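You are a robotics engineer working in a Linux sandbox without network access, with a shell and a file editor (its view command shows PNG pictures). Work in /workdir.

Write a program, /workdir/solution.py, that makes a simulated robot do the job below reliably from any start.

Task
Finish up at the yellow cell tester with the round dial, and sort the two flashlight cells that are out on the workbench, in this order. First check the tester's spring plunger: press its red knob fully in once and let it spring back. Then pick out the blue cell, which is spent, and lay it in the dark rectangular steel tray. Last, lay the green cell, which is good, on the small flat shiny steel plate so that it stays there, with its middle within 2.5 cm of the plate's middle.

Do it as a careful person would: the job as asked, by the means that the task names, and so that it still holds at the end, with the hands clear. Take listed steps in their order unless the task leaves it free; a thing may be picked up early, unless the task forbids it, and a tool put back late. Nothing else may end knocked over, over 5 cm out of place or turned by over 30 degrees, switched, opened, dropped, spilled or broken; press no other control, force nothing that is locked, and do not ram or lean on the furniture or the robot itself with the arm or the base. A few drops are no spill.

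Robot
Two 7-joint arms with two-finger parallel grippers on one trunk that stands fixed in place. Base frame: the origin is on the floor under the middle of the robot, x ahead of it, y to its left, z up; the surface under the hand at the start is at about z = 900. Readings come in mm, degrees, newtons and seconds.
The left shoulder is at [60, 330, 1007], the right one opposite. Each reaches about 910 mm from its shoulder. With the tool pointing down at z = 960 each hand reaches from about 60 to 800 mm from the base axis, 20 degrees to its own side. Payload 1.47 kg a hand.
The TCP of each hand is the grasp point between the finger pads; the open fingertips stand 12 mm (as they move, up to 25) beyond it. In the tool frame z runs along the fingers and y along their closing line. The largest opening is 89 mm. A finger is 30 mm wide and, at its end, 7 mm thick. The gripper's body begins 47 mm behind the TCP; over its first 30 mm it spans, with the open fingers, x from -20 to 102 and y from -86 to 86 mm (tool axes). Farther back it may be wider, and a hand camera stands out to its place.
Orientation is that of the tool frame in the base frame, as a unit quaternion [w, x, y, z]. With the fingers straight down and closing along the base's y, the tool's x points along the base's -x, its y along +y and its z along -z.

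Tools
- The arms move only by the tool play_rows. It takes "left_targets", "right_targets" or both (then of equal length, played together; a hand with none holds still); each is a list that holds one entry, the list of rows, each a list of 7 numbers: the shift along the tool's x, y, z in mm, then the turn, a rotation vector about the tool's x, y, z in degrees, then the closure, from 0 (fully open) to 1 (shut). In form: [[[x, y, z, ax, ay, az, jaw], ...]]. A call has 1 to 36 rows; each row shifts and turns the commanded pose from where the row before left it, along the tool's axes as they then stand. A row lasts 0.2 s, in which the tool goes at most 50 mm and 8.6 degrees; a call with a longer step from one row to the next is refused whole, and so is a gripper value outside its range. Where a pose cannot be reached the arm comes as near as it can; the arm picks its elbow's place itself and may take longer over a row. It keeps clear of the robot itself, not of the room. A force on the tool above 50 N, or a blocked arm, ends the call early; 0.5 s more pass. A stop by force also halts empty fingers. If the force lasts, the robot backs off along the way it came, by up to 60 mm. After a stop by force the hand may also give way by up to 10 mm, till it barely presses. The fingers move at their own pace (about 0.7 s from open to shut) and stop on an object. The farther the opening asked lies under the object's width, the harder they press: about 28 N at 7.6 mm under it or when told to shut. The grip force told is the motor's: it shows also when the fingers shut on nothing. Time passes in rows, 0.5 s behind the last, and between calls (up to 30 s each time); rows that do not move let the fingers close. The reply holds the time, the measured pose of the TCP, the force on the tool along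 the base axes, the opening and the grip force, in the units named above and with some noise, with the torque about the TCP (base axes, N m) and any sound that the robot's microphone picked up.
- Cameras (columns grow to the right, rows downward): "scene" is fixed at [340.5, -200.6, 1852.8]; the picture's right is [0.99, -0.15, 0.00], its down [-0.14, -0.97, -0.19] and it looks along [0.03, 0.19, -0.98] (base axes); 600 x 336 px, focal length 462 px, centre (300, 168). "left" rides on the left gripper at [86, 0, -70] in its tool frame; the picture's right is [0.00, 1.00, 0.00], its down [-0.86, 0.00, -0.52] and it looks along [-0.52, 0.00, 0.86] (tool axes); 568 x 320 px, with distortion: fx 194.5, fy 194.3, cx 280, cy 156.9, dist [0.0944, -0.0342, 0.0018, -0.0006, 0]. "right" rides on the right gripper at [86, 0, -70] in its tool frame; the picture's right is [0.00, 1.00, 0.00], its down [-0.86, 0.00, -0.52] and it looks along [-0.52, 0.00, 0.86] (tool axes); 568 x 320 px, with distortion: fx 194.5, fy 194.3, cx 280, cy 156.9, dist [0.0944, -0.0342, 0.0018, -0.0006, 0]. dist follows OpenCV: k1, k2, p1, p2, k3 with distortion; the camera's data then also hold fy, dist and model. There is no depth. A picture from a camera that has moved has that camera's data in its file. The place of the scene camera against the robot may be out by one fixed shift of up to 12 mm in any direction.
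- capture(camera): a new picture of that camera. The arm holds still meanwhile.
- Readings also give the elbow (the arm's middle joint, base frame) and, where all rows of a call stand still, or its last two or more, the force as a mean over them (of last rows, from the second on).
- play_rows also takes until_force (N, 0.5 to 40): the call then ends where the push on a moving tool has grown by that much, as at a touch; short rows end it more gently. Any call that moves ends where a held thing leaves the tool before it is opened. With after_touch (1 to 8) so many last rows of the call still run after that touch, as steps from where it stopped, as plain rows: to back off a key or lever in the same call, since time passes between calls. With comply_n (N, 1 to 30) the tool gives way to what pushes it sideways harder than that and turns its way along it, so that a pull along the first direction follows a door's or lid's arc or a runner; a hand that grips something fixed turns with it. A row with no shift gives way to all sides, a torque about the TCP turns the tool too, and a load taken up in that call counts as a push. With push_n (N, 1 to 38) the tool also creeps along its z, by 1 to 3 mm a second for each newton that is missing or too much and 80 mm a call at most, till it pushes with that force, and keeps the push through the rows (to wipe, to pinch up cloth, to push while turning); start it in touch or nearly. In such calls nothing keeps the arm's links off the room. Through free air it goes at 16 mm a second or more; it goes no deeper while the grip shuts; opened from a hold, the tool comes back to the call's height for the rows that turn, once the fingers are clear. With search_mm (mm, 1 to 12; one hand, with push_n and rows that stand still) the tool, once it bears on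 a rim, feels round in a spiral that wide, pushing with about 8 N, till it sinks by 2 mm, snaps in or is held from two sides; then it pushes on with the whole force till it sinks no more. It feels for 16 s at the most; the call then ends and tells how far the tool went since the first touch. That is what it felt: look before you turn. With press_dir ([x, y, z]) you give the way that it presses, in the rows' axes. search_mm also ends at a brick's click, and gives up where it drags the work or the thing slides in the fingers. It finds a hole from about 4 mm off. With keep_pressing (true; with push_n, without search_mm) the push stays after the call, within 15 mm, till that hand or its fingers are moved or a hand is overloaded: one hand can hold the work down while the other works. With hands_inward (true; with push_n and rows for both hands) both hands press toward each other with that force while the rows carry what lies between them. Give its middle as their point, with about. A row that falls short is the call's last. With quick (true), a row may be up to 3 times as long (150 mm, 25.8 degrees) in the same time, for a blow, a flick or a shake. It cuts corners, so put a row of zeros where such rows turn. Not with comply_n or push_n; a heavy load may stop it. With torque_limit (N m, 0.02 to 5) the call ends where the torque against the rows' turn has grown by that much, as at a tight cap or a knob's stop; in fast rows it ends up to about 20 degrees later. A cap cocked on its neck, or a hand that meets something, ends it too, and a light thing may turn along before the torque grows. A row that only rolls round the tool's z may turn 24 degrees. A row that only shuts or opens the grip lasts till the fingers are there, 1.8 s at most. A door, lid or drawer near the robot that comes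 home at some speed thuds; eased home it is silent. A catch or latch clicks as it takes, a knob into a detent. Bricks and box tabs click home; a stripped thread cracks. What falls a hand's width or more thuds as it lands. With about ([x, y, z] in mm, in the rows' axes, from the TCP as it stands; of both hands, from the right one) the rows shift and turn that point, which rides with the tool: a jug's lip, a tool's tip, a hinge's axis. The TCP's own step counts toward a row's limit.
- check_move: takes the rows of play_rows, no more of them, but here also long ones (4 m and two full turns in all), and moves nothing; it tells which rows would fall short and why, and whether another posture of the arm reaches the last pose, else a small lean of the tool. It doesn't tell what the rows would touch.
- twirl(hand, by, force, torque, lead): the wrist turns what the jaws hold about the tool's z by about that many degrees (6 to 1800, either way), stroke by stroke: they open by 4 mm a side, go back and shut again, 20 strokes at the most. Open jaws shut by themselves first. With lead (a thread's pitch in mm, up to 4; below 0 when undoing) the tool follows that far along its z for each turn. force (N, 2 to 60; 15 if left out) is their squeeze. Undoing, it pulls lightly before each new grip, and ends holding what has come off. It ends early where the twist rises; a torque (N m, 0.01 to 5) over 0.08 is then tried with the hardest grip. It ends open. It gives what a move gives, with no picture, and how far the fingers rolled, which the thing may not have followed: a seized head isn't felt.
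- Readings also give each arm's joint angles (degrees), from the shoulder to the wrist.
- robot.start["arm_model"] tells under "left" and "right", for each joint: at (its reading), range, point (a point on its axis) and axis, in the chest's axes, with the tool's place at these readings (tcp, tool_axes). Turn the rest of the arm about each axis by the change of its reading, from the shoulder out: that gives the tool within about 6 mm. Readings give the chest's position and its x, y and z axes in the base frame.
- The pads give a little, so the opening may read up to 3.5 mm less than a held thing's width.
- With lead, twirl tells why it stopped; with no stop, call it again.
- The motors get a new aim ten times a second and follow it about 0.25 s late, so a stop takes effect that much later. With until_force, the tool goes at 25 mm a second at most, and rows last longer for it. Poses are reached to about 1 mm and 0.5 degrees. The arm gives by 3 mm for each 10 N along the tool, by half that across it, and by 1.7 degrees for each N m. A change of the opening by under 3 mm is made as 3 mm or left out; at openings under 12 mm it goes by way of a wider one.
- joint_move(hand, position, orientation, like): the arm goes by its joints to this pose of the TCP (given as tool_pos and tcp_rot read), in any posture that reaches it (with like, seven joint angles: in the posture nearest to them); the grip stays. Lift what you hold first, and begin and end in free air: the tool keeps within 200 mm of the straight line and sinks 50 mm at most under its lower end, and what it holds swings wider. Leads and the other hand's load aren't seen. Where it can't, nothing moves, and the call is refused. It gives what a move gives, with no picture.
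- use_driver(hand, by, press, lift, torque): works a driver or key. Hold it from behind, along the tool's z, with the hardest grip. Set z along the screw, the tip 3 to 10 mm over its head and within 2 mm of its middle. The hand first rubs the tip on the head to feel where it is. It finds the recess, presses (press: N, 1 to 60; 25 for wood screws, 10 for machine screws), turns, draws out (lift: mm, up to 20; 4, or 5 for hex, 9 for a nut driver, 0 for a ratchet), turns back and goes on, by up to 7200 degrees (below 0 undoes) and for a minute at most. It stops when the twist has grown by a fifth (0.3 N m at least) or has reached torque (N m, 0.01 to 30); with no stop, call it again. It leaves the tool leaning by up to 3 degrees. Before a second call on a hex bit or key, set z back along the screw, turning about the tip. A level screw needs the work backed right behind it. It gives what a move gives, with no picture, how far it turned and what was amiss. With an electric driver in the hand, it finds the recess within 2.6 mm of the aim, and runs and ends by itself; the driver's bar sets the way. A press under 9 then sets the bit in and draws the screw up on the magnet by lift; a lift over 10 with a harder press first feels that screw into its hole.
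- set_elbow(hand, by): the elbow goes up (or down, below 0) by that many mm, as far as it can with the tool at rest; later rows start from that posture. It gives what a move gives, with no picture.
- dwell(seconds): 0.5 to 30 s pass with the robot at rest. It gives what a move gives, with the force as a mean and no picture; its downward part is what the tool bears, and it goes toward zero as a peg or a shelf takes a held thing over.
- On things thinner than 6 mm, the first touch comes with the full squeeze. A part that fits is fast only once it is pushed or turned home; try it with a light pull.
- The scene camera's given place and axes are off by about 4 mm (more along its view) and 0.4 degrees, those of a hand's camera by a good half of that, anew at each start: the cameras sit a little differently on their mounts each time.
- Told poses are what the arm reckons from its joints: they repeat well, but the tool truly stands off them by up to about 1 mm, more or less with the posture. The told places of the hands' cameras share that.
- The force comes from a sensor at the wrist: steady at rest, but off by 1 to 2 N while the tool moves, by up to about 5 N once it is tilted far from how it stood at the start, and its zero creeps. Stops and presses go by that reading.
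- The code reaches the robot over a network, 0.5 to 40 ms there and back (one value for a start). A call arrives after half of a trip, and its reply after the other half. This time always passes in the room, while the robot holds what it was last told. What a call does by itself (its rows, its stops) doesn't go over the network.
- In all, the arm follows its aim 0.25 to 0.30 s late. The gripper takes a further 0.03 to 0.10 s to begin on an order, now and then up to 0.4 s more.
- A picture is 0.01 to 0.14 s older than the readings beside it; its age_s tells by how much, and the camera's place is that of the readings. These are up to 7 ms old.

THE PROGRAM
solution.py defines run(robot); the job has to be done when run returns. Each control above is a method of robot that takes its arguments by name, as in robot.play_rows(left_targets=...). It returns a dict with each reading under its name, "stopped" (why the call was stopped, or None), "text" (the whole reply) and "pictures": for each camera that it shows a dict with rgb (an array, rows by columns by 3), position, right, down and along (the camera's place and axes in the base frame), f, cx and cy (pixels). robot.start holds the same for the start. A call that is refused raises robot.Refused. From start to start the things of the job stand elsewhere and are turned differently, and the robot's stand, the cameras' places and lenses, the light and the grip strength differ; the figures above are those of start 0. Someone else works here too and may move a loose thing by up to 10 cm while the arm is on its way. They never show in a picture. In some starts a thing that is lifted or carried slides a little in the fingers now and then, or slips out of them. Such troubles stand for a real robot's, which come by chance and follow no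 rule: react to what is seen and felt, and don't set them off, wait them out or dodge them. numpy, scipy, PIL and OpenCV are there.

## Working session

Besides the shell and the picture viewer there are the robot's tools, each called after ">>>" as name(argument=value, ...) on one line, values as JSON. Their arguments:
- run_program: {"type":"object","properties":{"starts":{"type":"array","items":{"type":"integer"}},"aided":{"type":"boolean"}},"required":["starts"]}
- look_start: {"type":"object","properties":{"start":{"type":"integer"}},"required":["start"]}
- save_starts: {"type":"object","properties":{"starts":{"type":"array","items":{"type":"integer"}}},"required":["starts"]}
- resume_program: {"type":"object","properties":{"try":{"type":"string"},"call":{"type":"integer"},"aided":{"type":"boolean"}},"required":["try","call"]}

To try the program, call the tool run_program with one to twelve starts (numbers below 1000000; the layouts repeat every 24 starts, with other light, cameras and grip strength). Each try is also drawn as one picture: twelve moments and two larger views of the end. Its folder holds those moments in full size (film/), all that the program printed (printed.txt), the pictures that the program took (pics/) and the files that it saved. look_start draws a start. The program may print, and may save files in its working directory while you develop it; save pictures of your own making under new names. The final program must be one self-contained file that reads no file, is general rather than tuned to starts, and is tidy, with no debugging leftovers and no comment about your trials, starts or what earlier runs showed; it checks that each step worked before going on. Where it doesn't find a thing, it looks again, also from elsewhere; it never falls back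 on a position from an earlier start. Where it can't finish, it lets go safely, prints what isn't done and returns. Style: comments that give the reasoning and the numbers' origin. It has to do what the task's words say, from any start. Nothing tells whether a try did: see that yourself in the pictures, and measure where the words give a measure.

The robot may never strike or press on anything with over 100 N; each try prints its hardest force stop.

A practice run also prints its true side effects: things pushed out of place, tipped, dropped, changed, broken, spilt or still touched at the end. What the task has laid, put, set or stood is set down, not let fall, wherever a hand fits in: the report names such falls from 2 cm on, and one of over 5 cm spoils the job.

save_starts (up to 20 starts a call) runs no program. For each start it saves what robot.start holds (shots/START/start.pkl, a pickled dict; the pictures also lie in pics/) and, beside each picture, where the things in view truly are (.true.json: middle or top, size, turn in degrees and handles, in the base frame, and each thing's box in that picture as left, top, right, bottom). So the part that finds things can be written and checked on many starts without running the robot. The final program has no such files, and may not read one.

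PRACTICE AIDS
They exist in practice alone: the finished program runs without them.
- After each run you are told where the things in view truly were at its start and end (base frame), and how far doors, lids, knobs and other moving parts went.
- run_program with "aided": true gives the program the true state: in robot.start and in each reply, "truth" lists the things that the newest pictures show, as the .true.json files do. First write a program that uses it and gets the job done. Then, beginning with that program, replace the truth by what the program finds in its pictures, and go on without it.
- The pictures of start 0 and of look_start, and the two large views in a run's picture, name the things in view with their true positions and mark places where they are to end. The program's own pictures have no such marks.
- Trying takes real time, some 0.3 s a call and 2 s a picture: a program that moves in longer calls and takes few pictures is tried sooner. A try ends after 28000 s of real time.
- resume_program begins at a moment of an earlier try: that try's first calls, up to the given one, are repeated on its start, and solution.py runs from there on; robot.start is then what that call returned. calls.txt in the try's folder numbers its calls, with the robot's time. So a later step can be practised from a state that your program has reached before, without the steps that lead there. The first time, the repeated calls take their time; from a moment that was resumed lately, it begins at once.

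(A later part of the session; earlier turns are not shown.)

```bash
cd /workdir && cat p6_job.py
```

```text
# --------------------------------------------------------------------------------------------
# The job
# --------------------------------------------------------------------------------------------

ATTEMPTS = 9  # for each step: six for the nearer hand and three for the other
TARGET_OF = {BLUE: (TRAY, TRAY_FLOOR), GREEN: (PLATE, PLATE_SLAB)}
# Of the 25 mm allowed on the plate, 10 are kept for the error of measuring; a cell that could
# not be laid better than that is accepted with the 4 mm that a close picture may be off.
CENTRED, JUST_CENTRED = 15.0, 21.0


class Job:
    def __init__(self, robot):
        self.robot = robot
        self.hands = Hand(robot, "left"), Hand(robot, "right")
        self.world = World()
        self.pressed = False
        self.laid = set()  # cells that were set down in their place, rather than fell there

    # ---- looking ----

    def loose_things(self):
        held = [hand.load.name for hand in self.hands if hand.load]
        return [name for name in THINGS if name not in held]

    def look(self, hand):
        """Take a picture from where the hand is; returns the view and the things that it shows."""
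        view = hand.view()
        return view, self.world.observe(view, self.loose_things())

    def first_look(self):
        pictures = self.robot.start["pictures"]
        self.world.observe(View(pictures["scene"]), THINGS)
        for hand in self.hands:
            self.world.observe(hand.view_of(pictures[hand.side]), THINGS)

    def overhead_view(self):
        for hand in self.hands:
            hand.retire()
        return View(self.robot.capture(camera="scene")["pictures"]["scene"])

    def look_from_above(self, hand, point, height):
        hand.travel(hand.viewpoint(point, height), None if hand.load else FULL_OPENING)
        return self.look(hand)

    def search(self, hand, name):
        """Look for a thing that is not where it was: round there, from overhead, then all over."""
        def look_at(points):
            for point in points:
                if name not in self.world and hand.stretch(hand.viewpoint(point, 330)) < 620:
                    self.look_from_above(hand, point, 330)

        if name in self.world.lost_at:
            look_at([self.world.lost_at[name]])
        if name not in self.world:
            self.world.observe(self.overhead_view(), [name])
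        # At 330 mm the camera has a field of about 250 by 600 mm clear of the fingers.
        look_at([(x, y * hand.sign) for y, xs in ((0, (330, 500, 670)), (330, (670, 500, 330)),
                                                 (-200, (330, 500))) for x in xs])
        if name not in self.world:
            self.world.needed[name] = max(self.world.needed[name] - 0.1, FAIR_MATCH)  # it may be half hidden
            raise Trouble(f"the {name} is nowhere to be seen")

    def locate(self, hand, name):
        """Bring a thing into the middle of the hand's view; returns that view."""
        height = 300 if name == TRAY else 240  # all of the tray just fits in at 300 mm
        for _ in range(4):
            if name not in self.world:
                self.search(hand, name)
            aim = self.world[name]
            self.world.doubt(name)
            view, shown = self.look_from_above(hand, aim, height)
            if name in shown and apart(self.world[name], aim) < 50:
                return view
            if name not in shown:
                self.world.forget(name)
        raise Trouble(f"the {name} cannot be made out from close by")

    def take_hand(self, points, attempt):
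        """The hand on the side of these points (every third attempt, the other); the idle one rests."""
        on_left = sum(point[1] for point in points) > 0
        hand, idle = self.hands if on_left != (attempt % 3 == 2) else self.hands[::-1]
        idle.retire()
        return hand

    # ---- the plunger ----

    def knob_travel(self, view):
        """How far in the knob is seen to be; None if it does not show."""
        tester = self.world[TESTER]
        depths = np.arange(-8, STROKE + 8, 0.25)
        depth = depths[np.argmax([view.support([knob_patch(tester, d)]) for d in depths])]
        return depth if view.rate(knob_patch(tester, depth)).match > FAIR_MATCH else None

    def slide_tray(self, hand):
        """Pinch a wall of the tray and slide it out of the knob's way."""
        shift, opening = plan_tray_shift(self.world, hand), 30
        stance = plan_tray_pinch(self.world, hand, shift, opening)
        tray = self.world[TRAY]
        hand.travel(stance.drawn_back(HOVER), opening)
        self.look(hand)
        if apart(self.world[TRAY], tray) > 6 or hand.feel_to(stance):
            raise Trouble("the tray's wall is not between the fingers")
        hand.grip(0)
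        if hand.opening > 1.0:  # the wall is 3 mm thick
            hand.feel_to(hand.stance.shifted(shift), 10.0)  # the tray slides at about 1 N
            self.world.put(TRAY, tray + [*(hand.stance.position - stance.position)[:2], 0, 0, 0], 6.0)
        hand.grip(opening)

    def clear_the_knob(self, hand):
        """Move aside whatever leaves the fingers no room in front of the knob."""
        stance, _ = plan_press(self.world, hand)
        points = stance.place(gripper_points(0))
        for name in CELLS:
            if self.world.room(points, [other for other in THINGS if other != name]) < 3:
                self.pick(hand, name, self.world[name])
                self.set_aside(hand)
                return
        self.slide_tray(hand)

    def approach_knob(self, hand, knob):
        """Bring the shut fingers down in front of the knob."""
        for _ in range(3):
            self.locate(hand, TESTER)
            if TRAY not in self.world or self.world.room(knob[None], [TESTER, PLATE, *CELLS], 100) < 90:
                self.locate(hand, TRAY)  # it may be in the way
            stance, room = plan_press(self.world, hand)
            if room > 3:
                break
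            self.clear_the_knob(hand)
        else:
            raise Trouble("there is no room in front of the knob")
        hand.travel(stance.drawn_back(HOVER), 0)
        # From here the dial hides much of the tester, but the knob itself is in plain view.
        view, tester = hand.view(), self.world[TESTER]
        self.world.observe(view, [name for name in THINGS if name != TESTER])
        by_knob = fit([view], KNOB, tester, (0, 1))
        if view.rate_thing(KNOB, by_knob).match > GOOD_MATCH and apart(by_knob, tester) < 8:
            self.world.put(TESTER, by_knob, 3.0)
        stance, room = plan_press(self.world, hand)
        if room < 1.5:
            raise Trouble("something has come in front of the knob")
        hand.travel_near(stance.drawn_back(HOVER - 15))
        if hand.feel_to(stance) and not hand.is_at(stance, 2.0):
            raise Trouble("the fingers met something in front of the knob")

    def push_knob(self, hand):
        """One steady push in small steps, never easing, till the hand no longer follows its aim
        and the knob has gone its stroke. 40 N is the most that a handle takes."""
        inward, at_rest = heading(self.world[TESTER][3] + 90), self.knob_travel(hand.view())
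        if at_rest is None:
            raise Trouble("the knob is not beside the fingers")
        pushed, reached = 0.0, [hand.stance.position @ inward]
        try:
            while not self.pressed and pushed < 60 and -hand.force @ inward < 42:
                step = 3.0 if pushed else KNOB_GAP + STROKE / 2
                pushed += step
                if hand.push(step * inward):
                    break
                reached.append(hand.stance.position @ inward)
                if len(reached) > 2 and reached[-1] - reached[-3] < 1.2:  # of 6 mm: it is at a stop
                    seen = self.knob_travel(hand.view())
                    travel = reached[-1] - reached[0] - KNOB_GAP if seen is None else seen - at_rest
                    self.pressed = travel > STROKE - 2
        finally:
            hand.push(-pushed * inward)
        if not self.pressed:
            raise Trouble("the knob did not go fully in")

    def press_plunger(self, attempt):
        if TESTER not in self.world:
            self.search(self.take_hand([], attempt), TESTER)
        knob = to_base(self.world[TESTER], [0, KNOB_FACE, KNOB_HEIGHT])
        hand = self.take_hand([knob], attempt)
        if self.pressed:  # once is all that is asked: only look again whether it is back
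            view = self.locate(hand, TESTER)
        else:
            self.approach_knob(hand, knob)
            self.push_knob(hand)
            view = hand.view()
        travel = self.knob_travel(view)
        if travel is None or travel > STROKE / 3:
            raise Trouble("the knob is not seen to have sprung back")

    # ---- the cells ----

    def aim_at_cell(self, hand, name, destination):
        """Look at a cell from above, and again from over the grasp, since a camera that is near
        its final pose has the least error there. Returns the grasp, with the hand over it."""
        world = self.world
        first = self.locate(hand, name)
        grasp = plan_grasp(world, hand, name, destination)
        for _ in range(3):
            # Not far back along the fingers: from there a leaning cell would show only its bare end.
            hand.travel(grasp.stance.drawn_back(HOVER - 15).shifted(35 * UP), grasp.opening)
            before = world[name]
            world.doubt(name)
            second, shown = self.look(hand)
            if name not in shown or apart(world[name], before) > 15:
                raise Trouble(f"the {name} is no longer where it was seen")
            # One view has to assume what the cell lies on. Two tell its height, should that be wrong.
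            free = fit([first, second], name, world[name], range(5))
            if abs(free[2] - world[name][2]) > 7:
                world.put(name, free, 3.0)
            grasp = plan_grasp(world, hand, name, destination)
            if abs(hand.yaw_change(grasp.stance)) < 30:
                break
        return grasp

    def pick(self, hand, name, destination):
        world = self.world
        grasp = self.aim_at_cell(hand, name, destination)
        if abs(hand.opening - grasp.opening) > 3:
            hand.grip(grasp.opening)
        hand.travel_near(grasp.stance.drawn_back(HOVER - 15))
        if hand.feel_to(grasp.stance) and not hand.is_at(grasp.stance, 3.0):
            world.snags.append(grasp.stance)
            raise Trouble(f"the fingers met something beside the {name}")
        hand.grip(0)
        if not grasp.width - 5 < hand.opening < grasp.width + 4:  # the pads give by up to 3.5 mm
            hand.grip(grasp.opening)
            world.snags.append(grasp.stance)
            raise Trouble(f"the {name} is not between the fingers")

        # The closing fingers have centred the cell between them.
        load = Load.of(name, world[name], hand.stance, hand.opening)
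        hand.load = load._replace(centre=load.centre * [1, 0, 1])
        self.laid.discard(name)
        world.forget(name)
        lifted = hand.stance.drawn_back(30)
        hand.move(lifted, 8.0)
        if outside_by(TESTER_CRADLE, to_own(world[TESTER], lifted.position)) < 25:
            hand.move(lifted.shifted(-35 * heading(world[TESTER][3])), 12.0)  # away from the dial

    def carry(self, hand, goal):
        z = carrying_height(self.world, hand, goal)
        if z > hand.stance.position[2] + 3:
            hand.move(hand.stance.at_height(z), 12.0)
        if hand.stance.position[2] > z + 20:
            hand.move(goal.at_height(hand.stance.position[2]), 20.0)
        hand.move(goal.at_height(z), 20.0)

    def let_go(self, hand):
        load, hand.load = hand.load, None
        self.world.put(load.name, load.pose(hand.stance), 8.0)
        hand.grip(load.width + RELEASE)
        hand.move(hand.stance.drawn_back(HOVER), 8.0)

    def is_still_there(self, hand, target):
        """Look whether the target is where it was, to the 15 mm that a low view can tell."""
        before = self.world[target]
        if target not in self.look(hand)[1]:
            self.world.forget(target)
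            return False
        return apart(self.world[target], before) < 15

    def lay(self, hand):
        """Lay the held cell on the middle of its target."""
        name, world = hand.load.name, self.world
        target, box = TARGET_OF[name]
        offsets = [(0, 0)] + ([(-35, 0), (35, 0), (0, -15), (0, 15)] if target == TRAY else [])
        for go in range(5):
            # Should the target never be made out from low down, go by the sight from above alone.
            from_above = go >= 2
            if target not in world or from_above:
                self.locate(hand, target)
            aimed_at = world[target]
            stance = plan_release(world, hand, [to_base(aimed_at, [*xy, box[4]]) for xy in offsets], box)
            self.carry(hand, stance)
            if not (from_above or self.is_still_there(hand, target)):
                continue
            stance = stance.shifted(world[target][:3] - aimed_at[:3])
            # Were the plate gone, the bench would come 12 mm later: so feel for 8 mm more at most.
            touched = hand.feel_to(stance.shifted(-8 * UP))
            early = hand.stance.position[2] - stance.position[2]
            # An early touch is a cell that has sagged, or the rim of a tray that was moved: a look
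            # tells which. The plate is so small that it gets this look in any case.
            sure = from_above or (target == TRAY and early < TRAY_RIM / 2)
            if not touched:
                world.forget(target)
            elif early > hand.load.sag:
                world.snags.append(stance)
            elif sure or self.is_still_there(hand, target):
                self.let_go(hand)
                self.laid.add(name)
                return
            hand.move(hand.stance.shifted(25 * UP), 8.0)
        raise Trouble(f"the {name} could not be set down on the {target}")

    def set_aside(self, hand):
        """Set the held cell down on the open bench in front of the tester."""
        tester = self.world[TESTER]
        spots = [to_base(tester, [x, y, 0]) for x in (-90, -130, -170) for y in range(-200, 201, 40)]
        spots.sort(key=lambda spot: apart(spot, hand.stance.position))
        stance = plan_release(self.world, hand, spots)
        self.carry(hand, stance)
        hand.feel_to(stance.shifted(-8 * UP))
        self.let_go(hand)

    def shows_in_place(self, view, name, within):
        """Whether a view shows the cell lying on its target. Both are measured in this one view,
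        so that the camera's errors cancel."""
        target, box = TARGET_OF[name]
        if not self.world.observe(view, self.loose_things()) >= {name, target}:
            return False
        cell, place = (self.world.fit_thing(view, thing, self.world[thing])[0] for thing in (name, target))
        if name == GREEN:
            inside = apart(cell, place) < within
        else:
            inside = outside_by(box, to_own(place, cell[:3])) < -CELL_RADIUS
        return inside and abs(cell[4]) < 2 * LEVEL

    def lies_in_place(self, hand, name, within):
        """Look whether the cell lies where it should, and still does two seconds later."""
        if not self.shows_in_place(self.locate(hand, TARGET_OF[name][0]), name, within):
            return False
        self.robot.dwell(seconds=2)
        return self.shows_in_place(hand.view(), name, within)

    def sort_cell(self, name, attempt):
        target, world = TARGET_OF[name][0], self.world
        places = [world.poses.get(thing, world.lost_at.get(thing)) for thing in (name, target)]
        hand = self.take_hand([place for place in places if place is not None], attempt)
        # A cell that fell into its place is picked up and laid down properly, if that can be done.
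        late = attempt > ATTEMPTS // 2
        within = JUST_CENTRED if late else CENTRED
        if (name in self.laid or late) and self.lies_in_place(hand, name, within):
            return
        self.locate(hand, target)
        try:
            self.pick(hand, name, world[target])
            self.lay(hand)
        except Slip:
            world.lost_at[name] = hand.stance.position
            raise
        if not self.lies_in_place(hand, name, within):
            raise Trouble(f"the {name} did not stay in its place")

    # ---- the whole ----

    def free_the_hands(self):
        for hand in self.hands:
            if hand.load:
                self.set_aside(hand)
            hand.rise()
            if hand.has_wandered():
                hand.retire()

    def persist(self, step):
        """Try a step, each time from free hands, till it works; False if it never does."""
        for attempt in range(ATTEMPTS):
            try:
                self.free_the_hands()
                step(attempt)
                return True
            except Trouble as trouble:
                print(f"Trouble: {trouble}.")
        return False

    def finish(self, attempt):
        """With the hands clear, see from overhead that the work still holds, and mend it if not."""
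        view = self.overhead_view()
        for name in [name for name in CELLS if name in self.laid]:
            if not self.shows_in_place(view, name, JUST_CENTRED):
                self.sort_cell(name, attempt)
        for hand in self.hands:
            hand.retire()

    def work(self):
        """Do the steps in their order; returns those that are not done."""
        self.first_look()
        steps = [("press the plunger and let it spring back", self.press_plunger),
                 ("lay the blue cell in the tray", partial(self.sort_cell, BLUE)),
                 ("lay the green cell on the plate", partial(self.sort_cell, GREEN)),
                 ("see with the hands clear that both cells stay in place", self.finish)]
        for index, (_, step) in enumerate(steps):
            if not self.persist(step):
                self.persist(lambda attempt: [hand.retire() for hand in self.hands])
                return [text for text, _ in steps[index:]]
        return []


def run(robot):
    undone = Job(robot).work()
    print(f"Not done: {'; '.join(undone)}." if undone else "Done.")
```

```bash
cd /workdir && ls runs/026_start22027/pics/*.png | tr '\n' ' '; sed -n 1,70p runs/026_start22027/calls.txt | tr '\n' ';'; echo; cat show.sh; cat build.sh; cat resume_tail.py | head -60; ls
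```

```text
runs/026_start22027/pics/000_left.png runs/026_start22027/pics/000_right.png runs/026_start22027/pics/000_scene.png runs/026_start22027/pics/004_right.png runs/026_start22027/pics/007_right.png runs/026_start22027/pics/010_right.png runs/026_start22027/pics/014_right.png runs/026_start22027/pics/021_right.png runs/026_start22027/pics/024_right.png runs/026_start22027/pics/027_right.png runs/026_start22027/pics/030_right.png runs/026_start22027/pics/033_right.png runs/026_start22027/pics/040_right.png runs/026_start22027/pics/042_right.png runs/026_start22027/pics/046_right.png runs/026_start22027/pics/054_left.png runs/026_start22027/pics/056_left.png runs/026_start22027/pics/060_left.png runs/026_start22027/pics/069_left.png runs/026_start22027/pics/077_left.png runs/026_start22027/pics/079_left.png runs/026_start22027/pics/082_left.png runs/026_start22027/pics/084_left.png runs/026_start22027/pics/088_left.png runs/026_start22027/pics/097_left.png runs/026_start22027/pics/099_left.png runs/026_start22027/pics/103_left.png runs/026_start22027/pics/111_left.png runs/026_start22027/pics/114_left.png runs/026_start22027/pics/119_left.png runs/026_start22027/pics/122_left.png runs/026_start22027/pics/124_scene.png 1 5.1 s play_rows;2 7.9 s play_rows;3 7.9 s capture;4 10.9 s play_rows;5 10.9 s capture;6 13.3 s play_rows;7 14.7 s play_rows;8 14.7 s capture;9 17.4 s play_rows;10 20.2 s play_rows;11 20.2 s capture;12 22.0 s play_rows;13 23.2 s play_rows;14 24.3 s play_rows;15 25.5 s play_rows;16 26.6 s play_rows;17 26.6 s capture;18 29.3 s play_rows;19 29.3 s capture;20 31.1 s play_rows;21 33.1 s play_rows;22 33.1 s capture;23 35.7 s play_rows;24 35.8 s capture;25 38.8 s play_rows;26 39.9 s play_rows;27 39.9 s capture;28 42.9 s play_rows;29 45.8 s play_rows;30 47.6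 s play_rows;31 49.7 s play_rows;32 49.8 s capture;33 52.0 s play_rows;34 52.0 s capture;35 54.3 s play_rows;36 55.4 s play_rows;37 55.4 s capture;38 58.5 s play_rows;39 61.2 s play_rows;40 63.0 s play_rows;41 66.1 s play_rows;42 69.7 s play_rows;43 69.7 s capture;44 73.5 s play_rows;45 73.6 s capture;46 76.4 s play_rows;47 77.6 s play_rows;48 77.6 s capture;49 81.3 s play_rows;50 84.0 s play_rows;51 85.6 s play_rows;52 87.1 s play_rows;53 88.6 s play_rows;54 91.3 s play_rows;55 91.3 s capture;56 97.8 s play_rows;57 99.3 s play_rows;58 101.3 s play_rows;59 102.8 s play_rows;60 104.8 s play_rows;61 104.8 s capture;62 108.2 s dwell;63 108.3 s capture;64 110.8 s play_rows;65 110.8 s capture;66 113.3 s play_rows;67 113.3 s capture;68 116.5 s play_rows;69 117.8 s play_rows;70 117.8 s capture;
#!/bin/bash
# show.sh run from to [exclude regex]
f=runs/$1/log.txt; [ -f $f ] || f=runs/$1/printed.txt
awk "/^#$2 /,/^#$3 /" $f | grep -vE "${4:-^   see (tester|tray|plate)}" | sed -E 's/np.float64//; s/Stance\(position=array//; s/  +/ /g; s/\{.camera.: (.*)\}/\1/' | cut -c1-200
#!/bin/bash
cd /workdir; cat p1_head.py p2_see.py p3_world.py p4_hand.py p5_plan.py p6_job.py > clean.py
if [ "$1" = final ]; then cp clean.py solution.py; else cat clean.py dev_tail.py > solution.py; fi
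python3 -m py_compile solution.py && wc -l solution.py

# ---- RESUME HARNESS ----
def _first_look(self):
    self.world.observe(View(self.robot.capture(camera="scene")["pictures"]["scene"]), THINGS)
    _setup(self)
Job.first_look=_first_look
Job.press_plunger=lambda self,attempt: None
__pycache__
body.py
build.sh
clean.py
crop.py
cstat.py
dev_tail.py
dump.py
final_v1.py
lib.py
mont.py
p1_head.py
p2_see.py
p3_world.py
p4_hand.py
p5_plan.py
p6_job.py
pics
pm.py
res0.pkl
res20.pkl
resume_tail.py
runs
setup_a.py
setup_b.py
setup_c.py
setup_d.py
shots
show.sh
solution.py
solution_dev_backup.py
start0
t_ev.py
t_fp.py
t_load.py
t_log.py
t_res.py
t_see.py
t_tgt.py
tri.py
v
```

```bash
cd /workdir && cat p4*.py p5*.py
```

```text
# --------------------------------------------------------------------------------------------
# Moving
# --------------------------------------------------------------------------------------------

class Trouble(Exception):
    """An attempt has failed in a way that another attempt may mend."""


class Slip(Trouble):
    """A held cell has left the fingers."""


class Stance(namedtuple("Stance", "position yaw lean")):
    """A pose of a hand's TCP (see tool_matrix)."""

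    @property
    def axes(self):
        return tool_matrix(self.yaw, self.lean)

    def place(self, points):
        """Points from the tool frame into the base frame."""
        return np.asarray(points) @ self.axes.T + self.position

    def shifted(self, by):
        return self._replace(position=self.position + by)

    def drawn_back(self, by):
        return self.shifted(-by * self.axes[:, 2])

    def at_height(self, z):
        return self.shifted((z - self.position[2]) * UP)

    def clear_of_bench(self):
        """Drawn back till all of the hand is above the tester, the tallest thing at hand."""
        return self.drawn_back(max(0.0, TRAVEL_HEIGHT - self.position[2]) / -self.axes[2, 2])


def stance_with_tips_at(tips, yaw, lean, opening):
    return Stance(np.asarray(tips, float), yaw, lean).drawn_back(fingertips(opening))


def corner_dip(lean):
    """How far a leaning finger's corner hangs below the middle of its tip."""
    return FINGER_HALF_WIDTH * abs(np.sin(np.radians(lean)))


@lru_cache(maxsize=None)
def gripper_points(opening):
    """Points all through fingers, body and camera, in the tool frame."""
    half = opening / 2 + 42
    # Body and camera begin 47 mm behind the TCP; they are given 5 mm to spare.
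    bulk = [((-25, -half, -77), (25, half, -42)), ((25, -30, -77), (105, 30, -42))]
    boxes = [(low, high, 5 if high[2] > 0 else 12) for low, high in finger_boxes(opening) + bulk]
    return np.vstack([list(itertools.product(*(np.linspace(a, b, int(np.ceil((b - a) / gap)) + 1)
                                               for a, b in zip(low, high))))
                      for low, high, gap in boxes])


class Hand:
    """One arm with its gripper and camera."""

    def __init__(self, robot, side):
        self.robot, self.side = robot, side
        self.sign = 1 if side == "left" else -1
        self.shoulder = SHOULDER * [1, self.sign, 1]
        self.rest = Stance(np.array([330.0, 360.0 * self.sign, 1180.0]), 25.0 * self.sign, 0.0)
        self.load = None
        self.read(robot.start)
        self.first_joints = self.joints
        self.closure = float(np.clip(1 - self.opening / FULL_OPENING, 0, 1))

    def read(self, reply):
        self.axes = from_quaternion(reply[f"{self.side}_tcp_rot"])
        yaw = np.degrees(np.arctan2(-self.axes[0, 1], self.axes[1, 1]))
        lean = np.degrees(np.arctan2(-self.axes[2, 0], -self.axes[2, 2]))
        self.stance = Stance(np.array(reply[f"{self.side}_tool_pos"], float), yaw, lean)
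        self.opening = reply[f"{self.side}_gripper_width"]
        self.force = np.array(reply[f"{self.side}_force"], float)
        self.joints = [float(angle) for angle in reply[f"{self.side}_joint angles"]]

    def bearing(self, point):
        return np.degrees(np.arctan2(point[1] - self.shoulder[1], point[0] - self.shoulder[0]))

    def wrist_turn(self, stance):
        """The last joint's angle plus 180, with the elbow up: by the arm's model the joint is at
        its stop where the tool faces straight away from the shoulder."""
        return self.sign * (stance.yaw - self.bearing(stance.position)) % 360

    def stretch(self, stance):
        """Distance from shoulder to wrist, which is 247 mm behind the TCP and 76 mm inward."""
        along = stance.axes[:, 2]
        flange = stance.position - 247 * along - self.shoulder
        outward = flange - (flange @ along) * along
        return np.linalg.norm(flange - 76 * outward / np.linalg.norm(outward))

    def reaches(self, stance):
        """The last joint ends 5 degrees short of a wrist turn of 0."""
        return 8 < self.wrist_turn(stance) < 352 and 170 < self.stretch(stance) < LONGEST

    def strain(self, stance):
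        """A cost, on the scale of mm of room, for coming near those limits."""
        turn = self.wrist_turn(stance)
        return 0.1 * max(0, 20 - min(turn, 360 - turn)) + 0.05 * max(0, self.stretch(stance) - 590)

    def yaw_change(self, goal):
        """The turn to the goal's yaw, the way round that the last joint allows."""
        felt = self.joints[6] + 180
        now = felt + wrap(self.wrist_turn(self.stance) - felt)
        then = self.wrist_turn(goal)
        if abs(wrap(then - now)) < 20 and min(then, 360 - then) < 8:
            then = now + wrap(then - now)
        bearing_change = self.bearing(goal.position) - self.bearing(self.stance.position)
        return self.sign * (then - now) + bearing_change

    def path(self, goal, step):
        """Stances along the straight way to the goal, one for each row. A row takes 0.2 s, so a step
        of 20 mm is 0.1 m/s; it may turn by 8.6 degrees at most."""
        start = self.stance
        shift, turn, tip = goal.position - start.position, self.yaw_change(goal), goal.lean - start.lean
        rows = int(max(np.linalg.norm(shift) / step, np.hypot(turn, tip) / 7.5)) + 1
        return [self.drawn_in(Stance(start.position + k * shift, start.yaw + k * turn, start.lean + k * tip))
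                for k in np.arange(1, rows + 1) / rows]

    def drawn_in(self, stance):
        """A leaning hand that turns swings its wrist outward: make up for it where the arm is too short."""
        for _ in range(100):
            if self.stretch(stance) < LONGEST + 6:
                break
            stance = stance.shifted(-2 * heading(self.bearing(stance.position)))
        return stance

    def play(self, steps, **options):
        """Play rows of shift and turn, then let the arm settle. Returns why it stopped, or None."""
        rows = [[*map(float, step), self.closure] for step in [*steps, np.zeros(6)]]
        for first in range(0, len(rows), 36):
            try:
                reply = self.robot.play_rows(**{f"{self.side}_targets": [rows[first:first + 36]]}, **options)
            except self.robot.Refused as refusal:
                raise Trouble(f"a move was refused: {refusal}") from refusal
            self.read(reply)
            if self.load and self.opening < self.load.width - 8:  # twice what the pads can give
                name, self.load = self.load.name, None
                raise Slip(f"the {name} slipped out of the fingers")
            if reply["stopped"]:
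                return reply["stopped"]
        return None

    def follow(self, goal, step, **options):
        position, axes, steps = self.stance.position, self.axes, []
        for stance in self.path(goal, step):
            turn = Rotation.from_matrix(axes.T @ stance.axes).as_rotvec(degrees=True)
            steps.append([*((stance.position - position) @ axes), *turn])
            position, axes = stance.position, stance.axes
        return self.play(steps, **options)

    def is_at(self, goal, within):
        return (np.linalg.norm(self.stance.position - goal.position) < within
                and np.hypot(wrap(self.stance.yaw - goal.yaw), self.stance.lean - goal.lean) < within)

    def move(self, goal, step):
        """Go straight through free air. A second go takes up what the first fell short."""
        for _ in range(2):
            stopped = self.follow(goal, step)
            if self.is_at(goal, 3.0):
                return
            if stopped:
                break
        raise Trouble(f"the {self.side} hand did not get where it was sent")

    def feel_to(self, goal, force=4.0):
        """Go slowly to the goal or to a touch; True at a touch. The force reads up to 2 N off
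        while the tool moves, so 4 N is the lightest touch that can be trusted."""
        return bool(self.follow(goal, 3.0, until_force=force))

    def push(self, by, step=3.0):
        """Shift the commanded pose, which under load is ahead of the measured one."""
        rows = int(np.linalg.norm(by) / step - 1e-6) + 1
        return self.play([[*(by @ self.axes / rows), 0, 0, 0]] * rows + [np.zeros(6)])

    def set_opening(self, opening):
        self.closure = float(np.clip(1 - opening / FULL_OPENING, 0, 1))

    def grip(self, opening):
        """Move the fingers alone. They take up to 0.5 s to begin and 0.7 s for their way."""
        self.set_opening(opening)
        self.play([np.zeros(6)] * 3)

    def rise(self):
        if self.stance.position[2] < TRAVEL_HEIGHT - 5:
            self.move(self.stance.clear_of_bench(), 20.0)

    def travel(self, goal, opening=None):
        """Up, over everything, and down to the goal."""
        self.rise()
        if opening is not None:
            self.set_opening(opening)
        above = goal.clear_of_bench()
        if not self.is_at(above, 3.0) or opening is not None:
            self.move(above, 20.0 if self.load else 36.0)
        if not self.is_at(goal, 3.0):
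            self.move(goal, 20.0)

    def has_wandered(self):
        """The arm picks its elbow's place itself. Over many moves the upper arm's twist (the third
        joint) can wander off from its usual 0 to 60 degrees, and take the others to their stops."""
        return abs(self.joints[2]) > 70

    def retire(self):
        """Go to the resting place, out of the other arm's and the scene camera's way."""
        if not self.is_at(self.rest, 5.0):
            self.travel(self.rest)
        if self.has_wandered() and not self.load:
            x, y, z, w = map(float, Rotation.from_matrix(self.rest.axes).as_quat())
            with contextlib.suppress(self.robot.Refused):  # then the arm carries on as it is
                self.read(self.robot.joint_move(hand=self.side, position=self.rest.position.tolist(),
                                                orientation=[w, x, y, z], like=self.first_joints))

    def travel_near(self, goal):
        """Straight to a goal that is only a correction away; else by way of the travel height."""
        if self.is_at(goal, 55.0) and abs(self.yaw_change(goal)) < 30:
            self.move(goal, 10.0)
        else:
            self.travel(goal)

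    def viewpoint(self, point, height):
        """The stance from which the camera, at this height, has the point in the middle of the
        field that the fingers leave free: 20 degrees ahead of the tool's axis."""
        yaw = self.bearing(point) + 25 * self.sign
        for lean in (0, 10, 20, 30):
            eye = np.array([point[0], point[1], BENCH + height])
            eye -= height * np.tan(np.radians(20 + lean)) * heading(yaw)
            stance = Stance(eye - tool_matrix(yaw, lean) @ CAMERA_MOUNT, yaw, lean)
            if self.stretch(stance) < 600:
                break
        return stance

    def view(self):
        picture = self.robot.capture(camera=self.side)["pictures"][self.side]
        return self.view_of(picture)

    def view_of(self, picture):
        return View(picture, [self.stance.place(list(itertools.product(*zip(low, high))))
                              for low, high in finger_boxes(self.opening)])


class Load(namedtuple("Load", "name centre axis width")):
    """A held cell: its middle and axis in the tool frame, and the opening that it leaves."""

    @classmethod
    def of(cls, name, pose, stance, width):
        return cls(name, (pose[:3] - stance.position) @ stance.axes,
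                   heading(pose[3], pose[4]) @ stance.axes, width)

    @property
    def by_sides(self):
        return self.width < (2 * CELL_RADIUS + CELL_LENGTH) / 2

    @property
    def sag(self):
        """How much lower it can come and still be held. A cell that is gripped on its sides can
        swing down and hang by its end; one gripped on its ends can only slide."""
        return CELL_LENGTH - 5 if self.by_sides else 2 * CELL_RADIUS - 5

    def pose(self, stance):
        x, y, z = stance.axes @ self.axis
        angles = np.degrees([np.arctan2(y, x), np.arctan2(z, np.hypot(x, y))])
        return np.array([*stance.place(self.centre), *angles])

    def points(self, opening):
        """Points of the cell and of the gripper at this opening, in the tool frame."""
        rings = [circle(self.centre + k * CELL_LENGTH * self.axis, self.axis, CELL_RADIUS)
                 for k in np.linspace(-0.5, 0.5, 7)]
        return np.vstack([*rings, gripper_points(round(opening))])


# --------------------------------------------------------------------------------------------
# Planning
# --------------------------------------------------------------------------------------------

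# Each plan goes through a grid of stances and scores them in mm of room. Room counts up to about
# three times the camera's error; the small weights then prefer a short turn, a grip near the
# middle and an arm far from its limits.
LEANS = (0, 10, 20)  # a lean lengthens the reach; at 20 the camera is nearly down at the TCP's height
HOVER = 45.0  # this far short of a stance, the fingertips are above all but the tester's dial
KNOB_GAP = 6.0  # between finger and knob on the way down: three times the camera's error
RELEASE = 14.0  # the fingers open by this much to let go
TURN_COST = 0.012  # of a degree of wrist turn, in mm of room

Grasp = namedtuple("Grasp", "stance opening width")


def plan_press(world, hand):
    """Where the shut fingers stand before they push the knob with a finger's back: (stance, room).
    Pushing sideways from above needs the least room in front of the knob."""
    tester, options = world[TESTER], []
    inward = heading(tester[3] + 90)
    # The lowest corner passes over the base's bolts (9 mm), or over the plate if that lies there.
    for flip, lean, lowest, aside in itertools.product((0, 180), LEANS, (11, 14.5), (0, -6, 6)):
        yaw, height = tester[3] + flip, lowest + corner_dip(lean)
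        tips = to_base(tester, [aside, KNOB_FACE - FINGER_BACK - KNOB_GAP, height])
        tips += (KNOB_HEIGHT + 4 - height) * np.tan(np.radians(lean)) * heading(yaw)
        stance = stance_with_tips_at(tips, yaw, lean, 0)
        if hand.reaches(stance) and hand.reaches(stance.clear_of_bench()):
            points = stance.place(gripper_points(0))
            room = min(world.room(points + travel * inward, [TESTER_PLUNGER])
                       for travel in (0, KNOB_GAP + STROKE))
            cost = hand.strain(stance) + TURN_COST * abs(hand.yaw_change(stance))
            cost += 0.1 * abs(aside) + 0.1 * height
            options.append((min(room, 7) - cost, stance, room))
    if not options:
        raise Trouble(f"the {hand.side} hand cannot reach the knob")
    return max(options, key=lambda option: option[0])[1:]


def plan_tray_shift(world, hand):
    """The shortest slide of the tray that frees the knob and brings it no nearer to anything.
    Up to 40 mm keeps it well inside the 5 cm that a thing may be out of place."""
    tray = world[TRAY]
    sides = np.linspace(-1, 1, 41)
    outline = np.array([(100 * x, 70 * y, 0) for x in sides for y in sides if max(abs(x), abs(y)) == 1])
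    outline = to_base(tray, outline)
    leeway = min(world.room(outline, [TRAY]), 5) - 1
    after = World()
    after.poses = dict(world.poses)
    for distance, turn in itertools.product(range(10, 41, 5), (0, -30, 30, -60, 60, -90, 90)):
        shift = distance * heading(world[TESTER][3] - 90 + turn)
        after.poses[TRAY] = tray + [*shift, 0, 0]
        if world.room(outline + shift, [TRAY]) > leeway and plan_press(after, hand)[1] > 5:
            return shift
    raise Trouble("the tray is in the way of the knob and has no room to be slid")


def plan_tray_pinch(world, hand, shift, opening):
    """A stance with the fingers astride a wall of the tray, their tips 14 mm below its rim."""
    tray, options = world[TRAY], []
    walls = [((along, side * 68.5), 0) for side in (-1, 1) for along in (0, -50, 50)]
    walls += [((side * 98.5, along), 90) for side in (-1, 1) for along in (0, -25, 25)]
    for ((x, y), wall), flip, lean in itertools.product(walls, (0, 180), LEANS):
        tips = to_base(tray, [x, y, TRAY_RIM - 14])
        stance = stance_with_tips_at(tips, tray[3] + wall + flip, lean, opening)
        ends = (stance, stance.shifted(shift))
        if all(hand.reaches(end) and hand.reaches(end.clear_of_bench()) for end in ends):
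            room = min(world.room(end.place(gripper_points(opening)), [TRAY]) for end in ends)
            cost = hand.strain(stance) + TURN_COST * abs(hand.yaw_change(stance)) + 0.05 * lean
            if room > 4:
                options.append((min(room, 15) - cost - 0.02 * min(abs(x), abs(y)), stance))
    if not options:
        raise Trouble("no wall of the tray can be pinched")
    return max(options, key=lambda option: option[0])[1]


def plan_grasp(world, hand, name, destination):
    """The grasp of a cell that leaves the most room, for a hand that can take it on from there.

    A grip on the flat ends is best: it holds the whole end face, and on letting go the fingers
    move along the cell's axis, so they cannot set it rolling. A grip on the sides is the other way.
    """
    cell, options = world[name], []
    # (turn of the tool against the cell, width gripped, openings, shifts forward, shifts sideways)
    grips = [(turn, 2 * CELL_RADIUS, (38, 46), (0, -7, 7, -14, 14, -19, 19), (0, -1.5, 1.5, -3.5, 3.5))
             for turn in (0, 180)]
    if abs(cell[4]) < LEVEL:
        grips += [(turn, CELL_LENGTH, (62, 70), (0, -4, 4, -8, 8), (0,)) for turn in (90, 270)]
    standing = abs(cell[4]) > 60
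    for (turn, width, openings, forwards, asides), lean in itertools.product(grips, (-10, *LEANS)):
        yaw = cell[3] + turn
        there = np.array([*destination[:2], BENCH + 75])
        if not any(hand.reaches(Stance(there, yaw + more, lean)) for more in range(0, 360, 30)):
            continue
        # The tips end 2 mm short of the cell's underside, so that it can be set down on itself.
        deepest = CELL_RADIUS - 2 - corner_dip(lean)
        along = heading(yaw) if standing or width == CELL_LENGTH else heading(yaw, cell[4] * (1 - turn / 90))
        for opening, forward, aside, higher in itertools.product(openings, forwards, asides, (0, 3.5)):
            if deepest - higher < 3 or (standing and abs(forward) > 7):
                continue
            tips = cell[:3] + forward * along + aside * heading(yaw + 90) - (deepest - higher) * UP
            stance = stance_with_tips_at(tips, yaw, lean, width)
            if tips[2] - corner_dip(lean) < BENCH + 1:
                continue
            if not (hand.reaches(stance) and hand.reaches(stance.clear_of_bench())):
                continue
            # Open fingers are shorter than shut ones: judge the room at their final depth.
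            points = stance_with_tips_at(tips, yaw, lean, opening).place(gripper_points(opening))
            room = min(world.room(points, [name], 0.8), (opening - width) / 2 - abs(aside))
            cost = hand.strain(stance) + TURN_COST * abs(hand.yaw_change(stance))
            cost += 0.012 * forward ** 2 + 0.5 * higher + 0.03 * abs(lean) + 0.1 * abs(aside)
            cost += 0.0 if width == CELL_LENGTH else 1.5
            cost += sum(5.0 for snag in world.snags if abs(wrap(snag.yaw - yaw, 180)) < 25
                        and apart(snag.place([0, 0, fingertips(width)]), tips) < 9)
            if standing:
                cost += 0.3 * lean  # held from behind, it can be leaned far enough to lie down
            if room > 1:
                options.append((min(room, 5) + 0.2 * min(room, 9) - cost, Grasp(stance, opening, width)))
    if not options:
        raise Trouble(f"the {hand.side} hand finds no room to grip the {name}")
    return max(options, key=lambda option: option[0])[1]


def plan_release(world, hand, spots, floor_box=None):
    """The stance at which the held cell comes to rest on one of the spots; the first is best."""
    load, now = hand.load, hand.stance
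    # Lean the hand so that a cell gripped on its sides is level. One that stands cannot be made
    # level, but past 26 degrees from upright (24 mm wide by 50 high) it lies down by itself.
    axis = now.axes @ load.axis
    ahead = axis @ heading(now.yaw)
    slope = wrap(np.degrees(np.arctan2(axis[2], ahead)), 180) if load.by_sides else 0.0
    if abs(slope) > 60:
        slope = -abs(slope)
    lean = now.lean if abs(slope) < 5 else float(np.clip(now.lean - slope, -15, 25))
    shut, opened, options = load.points(load.width), load.points(load.width + RELEASE), []
    for spot, turn in itertools.product(spots, range(-180, 180, 15)):
        stance = Stance(np.zeros(3), now.yaw + turn, lean)
        offset = stance.place(load.centre)
        offset[2] = stance.place(shut)[:, 2].min()
        stance = stance.shifted(spot - offset)
        if hand.reaches(stance) and hand.reaches(stance.clear_of_bench()):
            room = world.room(stance.place(opened), [load.name, floor_box])
            cost = hand.strain(stance) + 2 * TURN_COST * abs(hand.yaw_change(stance))
            cost += sum(5.0 for snag in world.snags if abs(wrap(snag.yaw - stance.yaw)) < 40
                        and apart(snag.position, stance.position) < 25)
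            if room > 2:
                options.append((0.4 * min(room, 20) - cost - 0.05 * apart(spot, spots[0]), stance))
    if not options:
        raise Trouble(f"the {hand.side} hand finds no room to lay the {load.name} down")
    return max(options, key=lambda option: option[0])[1]


def carrying_height(world, hand, goal):
    """The lowest height of the TCP for a clear way to the goal: a cell that slips then hardly
    falls or rolls. Even one that sags has to pass over the tray's rim, or it pushes the tray along."""
    points = hand.load.points(hand.load.width)
    way = hand.path(goal.at_height(hand.stance.position[2]), 10.0)
    path = [stance.at_height(0).place(points) for stance in [hand.stance, *way]]
    z = BENCH + TRAY_RIM + hand.load.sag - min(place[:, 2].min() for place in path)
    while z < TRAVEL_HEIGHT + 10:
        rooms = [world.room(place + z * UP, [hand.load.name], 10) for place in path]
        if min(rooms) > max(0, min(8, rooms[0] - 1, rooms[-1] - 1)):
            break
        z += 10
    return z
```

```bash
cd /workdir && python3 - <<'E'
from PIL import Image
d='runs/026_start22027/'
ims=[Image.open(d+'pics/'+n+'.png').convert('RGB') for n in ['030_right','033_right','042_right','046_right','056_left','060_left']]
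W,H=568,320
m=Image.new('RGB',(W*2,H*3))
for i,im in enumerate(ims): m.paste(im,((i%2)*W,(i//2)*H))
m.save('v/a.png')
E
ls runs/026_start22027/film; cat dev_tail.py; cat p3_world.py
```

```text
00_0s.png
01_11s.png
02_29s.png
03_43s.png
04_55s.png
05_76s.png
06_91s.png
07_111s.png
08_126s.png
09_141s.png
10_170s.png
11_174s.png


# ---- DEV ----
import pickle as _pk, traceback as _tb, time as _tm
_run = run
_LOG = []
_TXT = []
import builtins as _b
def print(*a):
    line=' '.join(str(x) for x in a); _TXT.append(line)
    if line.startswith(('Trouble','Done','Not done','CRASH')): _b.print(line[:1500])
def _truths(things):
    T={t['name']:t for t in things}; o={}
    if 'cell tester plunger' in T:
        t=T['cell tester plunger']; h=t['handles'][0]; o[TESTER]=np.array([h[0],h[1]+85-t['now'],900,0,0]); o['now']=t['now']
    for n,k,dy in [(TRAY,'steel parts dish',90),(PLATE,'steel plate',0),(BLUE,'loose blue cell',0),(GREEN,'loose green cell',0)]:
        if k in T: o[n]=np.array([*T[k]['centre'],T[k]['yaw']+dy,T[k]['tilt']])
    return o
class _Spy:
    def __init__(s,r): s.r=r; s.start=r.start; s.Refused=r.Refused; s.n=0; s.T=_truths(r.start.get('truth',[])); s.t=0
    def __getattr__(s,k):
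        f=getattr(s.r,k)
        def g(**kw):
            rep=f(**kw); s.n+=1
            s.T.update(_truths(rep.get('truth',[])))
            s.t=rep.get('time_s',s.t)
            if k=='play_rows':
                side='left' if 'left_targets' in kw else 'right'
                extra=[x for x in rep['text'].split('\n') if any(w in x for w in('stopped','reach','sound','heard','clear','short'))]
                print(f"#{s.n} t={s.t} {side[0]} {len(kw[side+'_targets'][0])}r {'feel' if 'until_force' in kw else ''} {rep[side+'_tool_pos']} F{rep[side+'_force']} w{rep[side+'_gripper_width']} J{[int(a) for a in rep[side+'_joint angles']]} {[e[:110] for e in extra] or ''}")
            else: print(f"#{s.n} {k} {kw}", rep['text'][:900] if k=='joint_move' else '')
            return rep
        return g
def run(robot):
    np.set_printoptions(precision=1,suppress=True,linewidth=200)
    spy=_Spy(robot)
    o1=World.observe_one
    def observe_one(self,view,name):
        r=o1(self,view,name)
        if name in self.poses:
            p=self.poses[name]; rt=view.rate_thing(name,p); e=''
            if name in spy.T:
                e=p-spy.T[name]; e[3]=wrap(e[3],180); e[2]*=name in CELLS
            if r or rt.seen>0.25: print(f"   see {name} {r} {p} m{rt.match:.2f} s{rt.seen:.2f} e{self.errors[name]:.1f} ERR {e}")
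        else: print(f"   see {name} UNKNOWN")
        return r
    World.observe_one=observe_one
    v0=Hand.view_of
    def view_of(self,picture):
        _LOG.append(dict(n=spy.n,pic=picture,stance=tuple(self.stance),opening=self.opening,T=dict(spy.T),load=self.load and tuple(self.load)))
        return v0(self,picture)
    Hand.view_of=view_of
    def loud(name):
        f=globals()[name]
        def g(*a,**k):
            t=_tm.process_time(); r=f(*a,**k); 
            if not(name=='plan_press' and not a[0].errors): print(f"   {name} -> {r} ({_tm.process_time()-t:.1f}s)")
            return r
        globals()[name]=g
    for n in ['plan_press','plan_tray_shift','plan_tray_pinch','plan_grasp','plan_release','carrying_height']: loud(n)
    k0=Job.knob_travel
    def kt(self,view):
        r=k0(self,view); print('   knob',r,'true',spy.T.get('now')); return r
    Job.knob_travel=kt
    try: _run(spy)
    except Exception: print("CRASH",_tb.format_exc()[-400:])
    finally: _pk.dump(_LOG,open('log.pkl','wb')); open('log.txt','w').write('\n'.join(_TXT))
class World:
    """Where the things were last seen, and how much room they leave."""

    def __init__(self):
        self.poses = {}
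        self.errors = {}
        self.needed = {name: STEEL_MATCH.get(name, GOOD_MATCH) for name in THINGS}
        self.snags = []  # stances that were barred by something the model does not hold
        self.lost_at = {}  # where to begin the search for a thing that has gone

    def __contains__(self, name):
        return name in self.poses

    def __getitem__(self, name):
        if name not in self.poses:
            raise Trouble(f"the {name} is no longer where it was seen")
        return self.poses[name]

    def put(self, name, pose, error):
        self.poses[name], self.errors[name] = np.array(pose, float), error

    def doubt(self, name):
        """Let the next fair close view replace the pose, however well it was seen before: only
        the camera of the hand that acts shares that hand's errors."""
        if name in self:
            self.errors[name] = max(self.errors[name], 6.0)

    def forget(self, name):
        if name in self.poses:
            self.lost_at[name] = self.poses.pop(name)

    def floor_under(self, point, floors=FLOORS):
        for name, box in floors:
            if name in self and outside_by(box, to_own(self[name], point)) < 0:
                return BENCH + box[4]
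        return BENCH

    def fit_lying(self, view, name, guess):
        """Fit a cell that lies level. One view gives only a ray: take the first floor it meets."""
        pose = fit([view], name, [*guess[:4], 0.0])
        for floor in [BENCH + box[4] for _, box in FLOORS] + [BENCH]:
            centre = view.along_ray(pose[:3], floor + CELL_RADIUS)
            if self.floor_under(centre) >= floor:
                break
        if abs(centre[2] - pose[2]) > 0.5:
            pose = fit([view], name, [*centre, pose[3], 0.0])
        return pose

    def fit_leaning(self, view, name, guess, tilt):
        """Fit a cell that stands, or leans on an edge, with its low end on a floor. The cradle is
        no floor for that: it is two rails, and an end drops between them."""
        pose, floor = np.array([*guess[:4], tilt]), None
        for _ in range(2):
            low_end = pose[:3] - np.sign(pose[4]) * CELL_LENGTH / 3 * heading(pose[3], pose[4])
            if floor != self.floor_under(low_end, FLOORS[1:]):
                floor = self.floor_under(low_end, FLOORS[1:])
                pose[:3] = view.along_ray(pose[:3], floor + half_height(pose[4]))
                pose = fit([view], name, pose, (0, 1, 3, 4), floor)
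        return pose

    def fit_thing(self, view, name, guess):
        """The best pose near the guess, with its rating."""
        pose = self.fit_lying(view, name, guess) if name in CELLS else fit([view], name, guess)
        rating = view.rate_thing(name, pose)
        if name in CELLS and view.close and rating.match < 0.85:
            # A cell that has dropped may lean on an edge (at about 22 degrees on one of 11 or 12 mm,
            # such as a rail or the plate) or stand on its end. Such a shape has more freedom to
            # fit, so it has to be clearly better.
            level, to_beat = pose, max(rating.match + 0.15, 0.8)
            for start, tilt in ((guess, guess[4]), (level, -22.0), (level, 22.0), (level, 90.0)):
                other = self.fit_leaning(view, name, start, tilt) if tilt else level
                other_rating = view.rate_thing(name, other)
                if abs(other[4]) > LEVEL and other_rating.match > to_beat and other_rating.seen > WELL_SEEN:
                    pose, rating, to_beat = other, other_rating, other_rating.match + 0.03
        return pose, rating

    def could_be(self, name, pose):
        """What no leaning hand gets to is not part of the job; and what shines in the tray is no plate."""
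        if name == PLATE and TRAY in self and outside_by(TRAY_FLOOR, to_own(self[TRAY], pose[:3])) < 0:
            return False
        return pose[0] > 150 and apart((pose[0], abs(pose[1])), SHOULDER) < LONGEST + 165

    def observe(self, view, names):
        """Bring the things up to date from a view; returns those that it shows."""
        return {name for name in names if self.observe_one(view, name)}

    def observe_one(self, view, name):
        known, absent = self.poses.get(name), False
        if known is not None:
            before = view.rate_thing(name, known)
            if before.seen > PARTLY_SEEN:
                pose, rating = self.fit_thing(view, name, known)
                error = view.error(pose, rating)
                near = apart(pose, known) < self.errors[name] + view.error(pose) + 2
                if near and rating.match > FAIR_MATCH and rating.seen > PARTLY_SEEN:
                    if error < self.errors[name] + 1:  # of two like views, the newer is better
                        self.put(name, pose, min(error, self.errors[name]))
                    return True
                absent = before.match < FAIR_MATCH
            if name == TESTER and self.errors[name] < 10:
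                return False  # it is bolted down, so a close sight of it stays true
        found = [self.fit_thing(view, name, guess) for guess in view.guesses(name)
                 if self.could_be(name, guess) and guess[0] > view.front]
        found = [(pose, r) for pose, r in found if r.match > self.needed[name] and r.seen > WELL_SEEN]
        if known is not None and not absent:
            # It may well still be there, out of view: do not take something far off for it.
            found = [(pose, r) for pose, r in found if apart(pose, known) < 150]
        if found:
            pose, rating = max(found, key=lambda f: f[1].match + 0.3 * f[1].seen)
            self.put(name, pose, view.error(pose, rating))
        elif absent:
            self.forget(name)
        return bool(found)

    def obstacles(self, without=()):
        """(pose, box) of everything known, but for the given things and boxes."""
        for name, pose in self.poses.items():
            if name in without:
                continue
            if name in CELLS:
                half = half_height(90 - abs(pose[4]))
                top = pose[2] + half_height(pose[4]) - BENCH
                yield pose, (-half, half, -CELL_RADIUS, CELL_RADIUS, top)
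            else:
                yield from ((pose, box) for box in BOXES[name] if box not in without)

    def room(self, points, without=(), headroom=1.5):
        """Least level distance from the points to a box that they do not clear by the headroom."""
        least = 100.0
        for pose, box in self.obstacles(without):
            low = points[points[:, 2] < BENCH + box[4] + headroom]
            if len(low):
                least = min(least, outside_by(box, to_own(pose, low)).min())
        return float(least)
```

View /workdir/v/a.png

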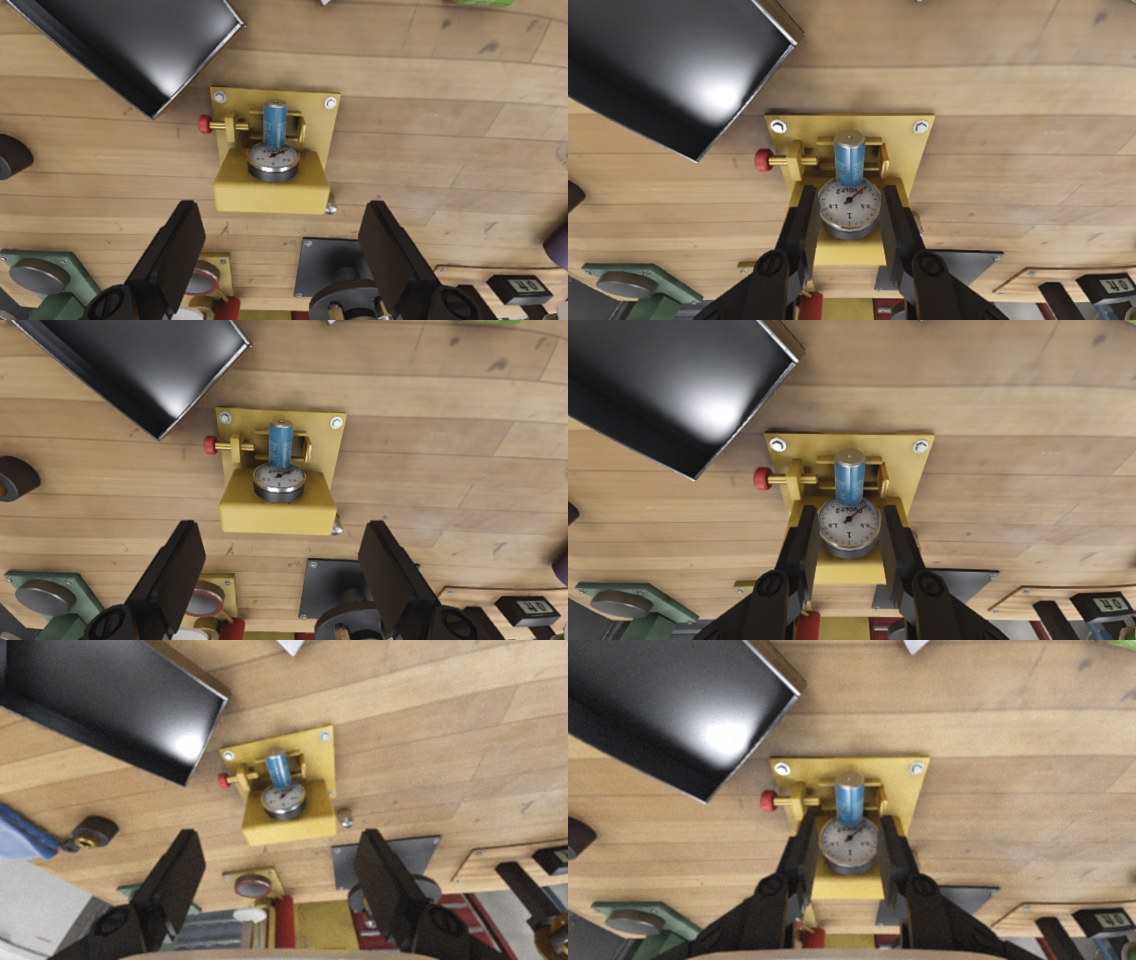

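```bash
cd /workdir && ./build.sh
```

```text
1458 solution.py
```

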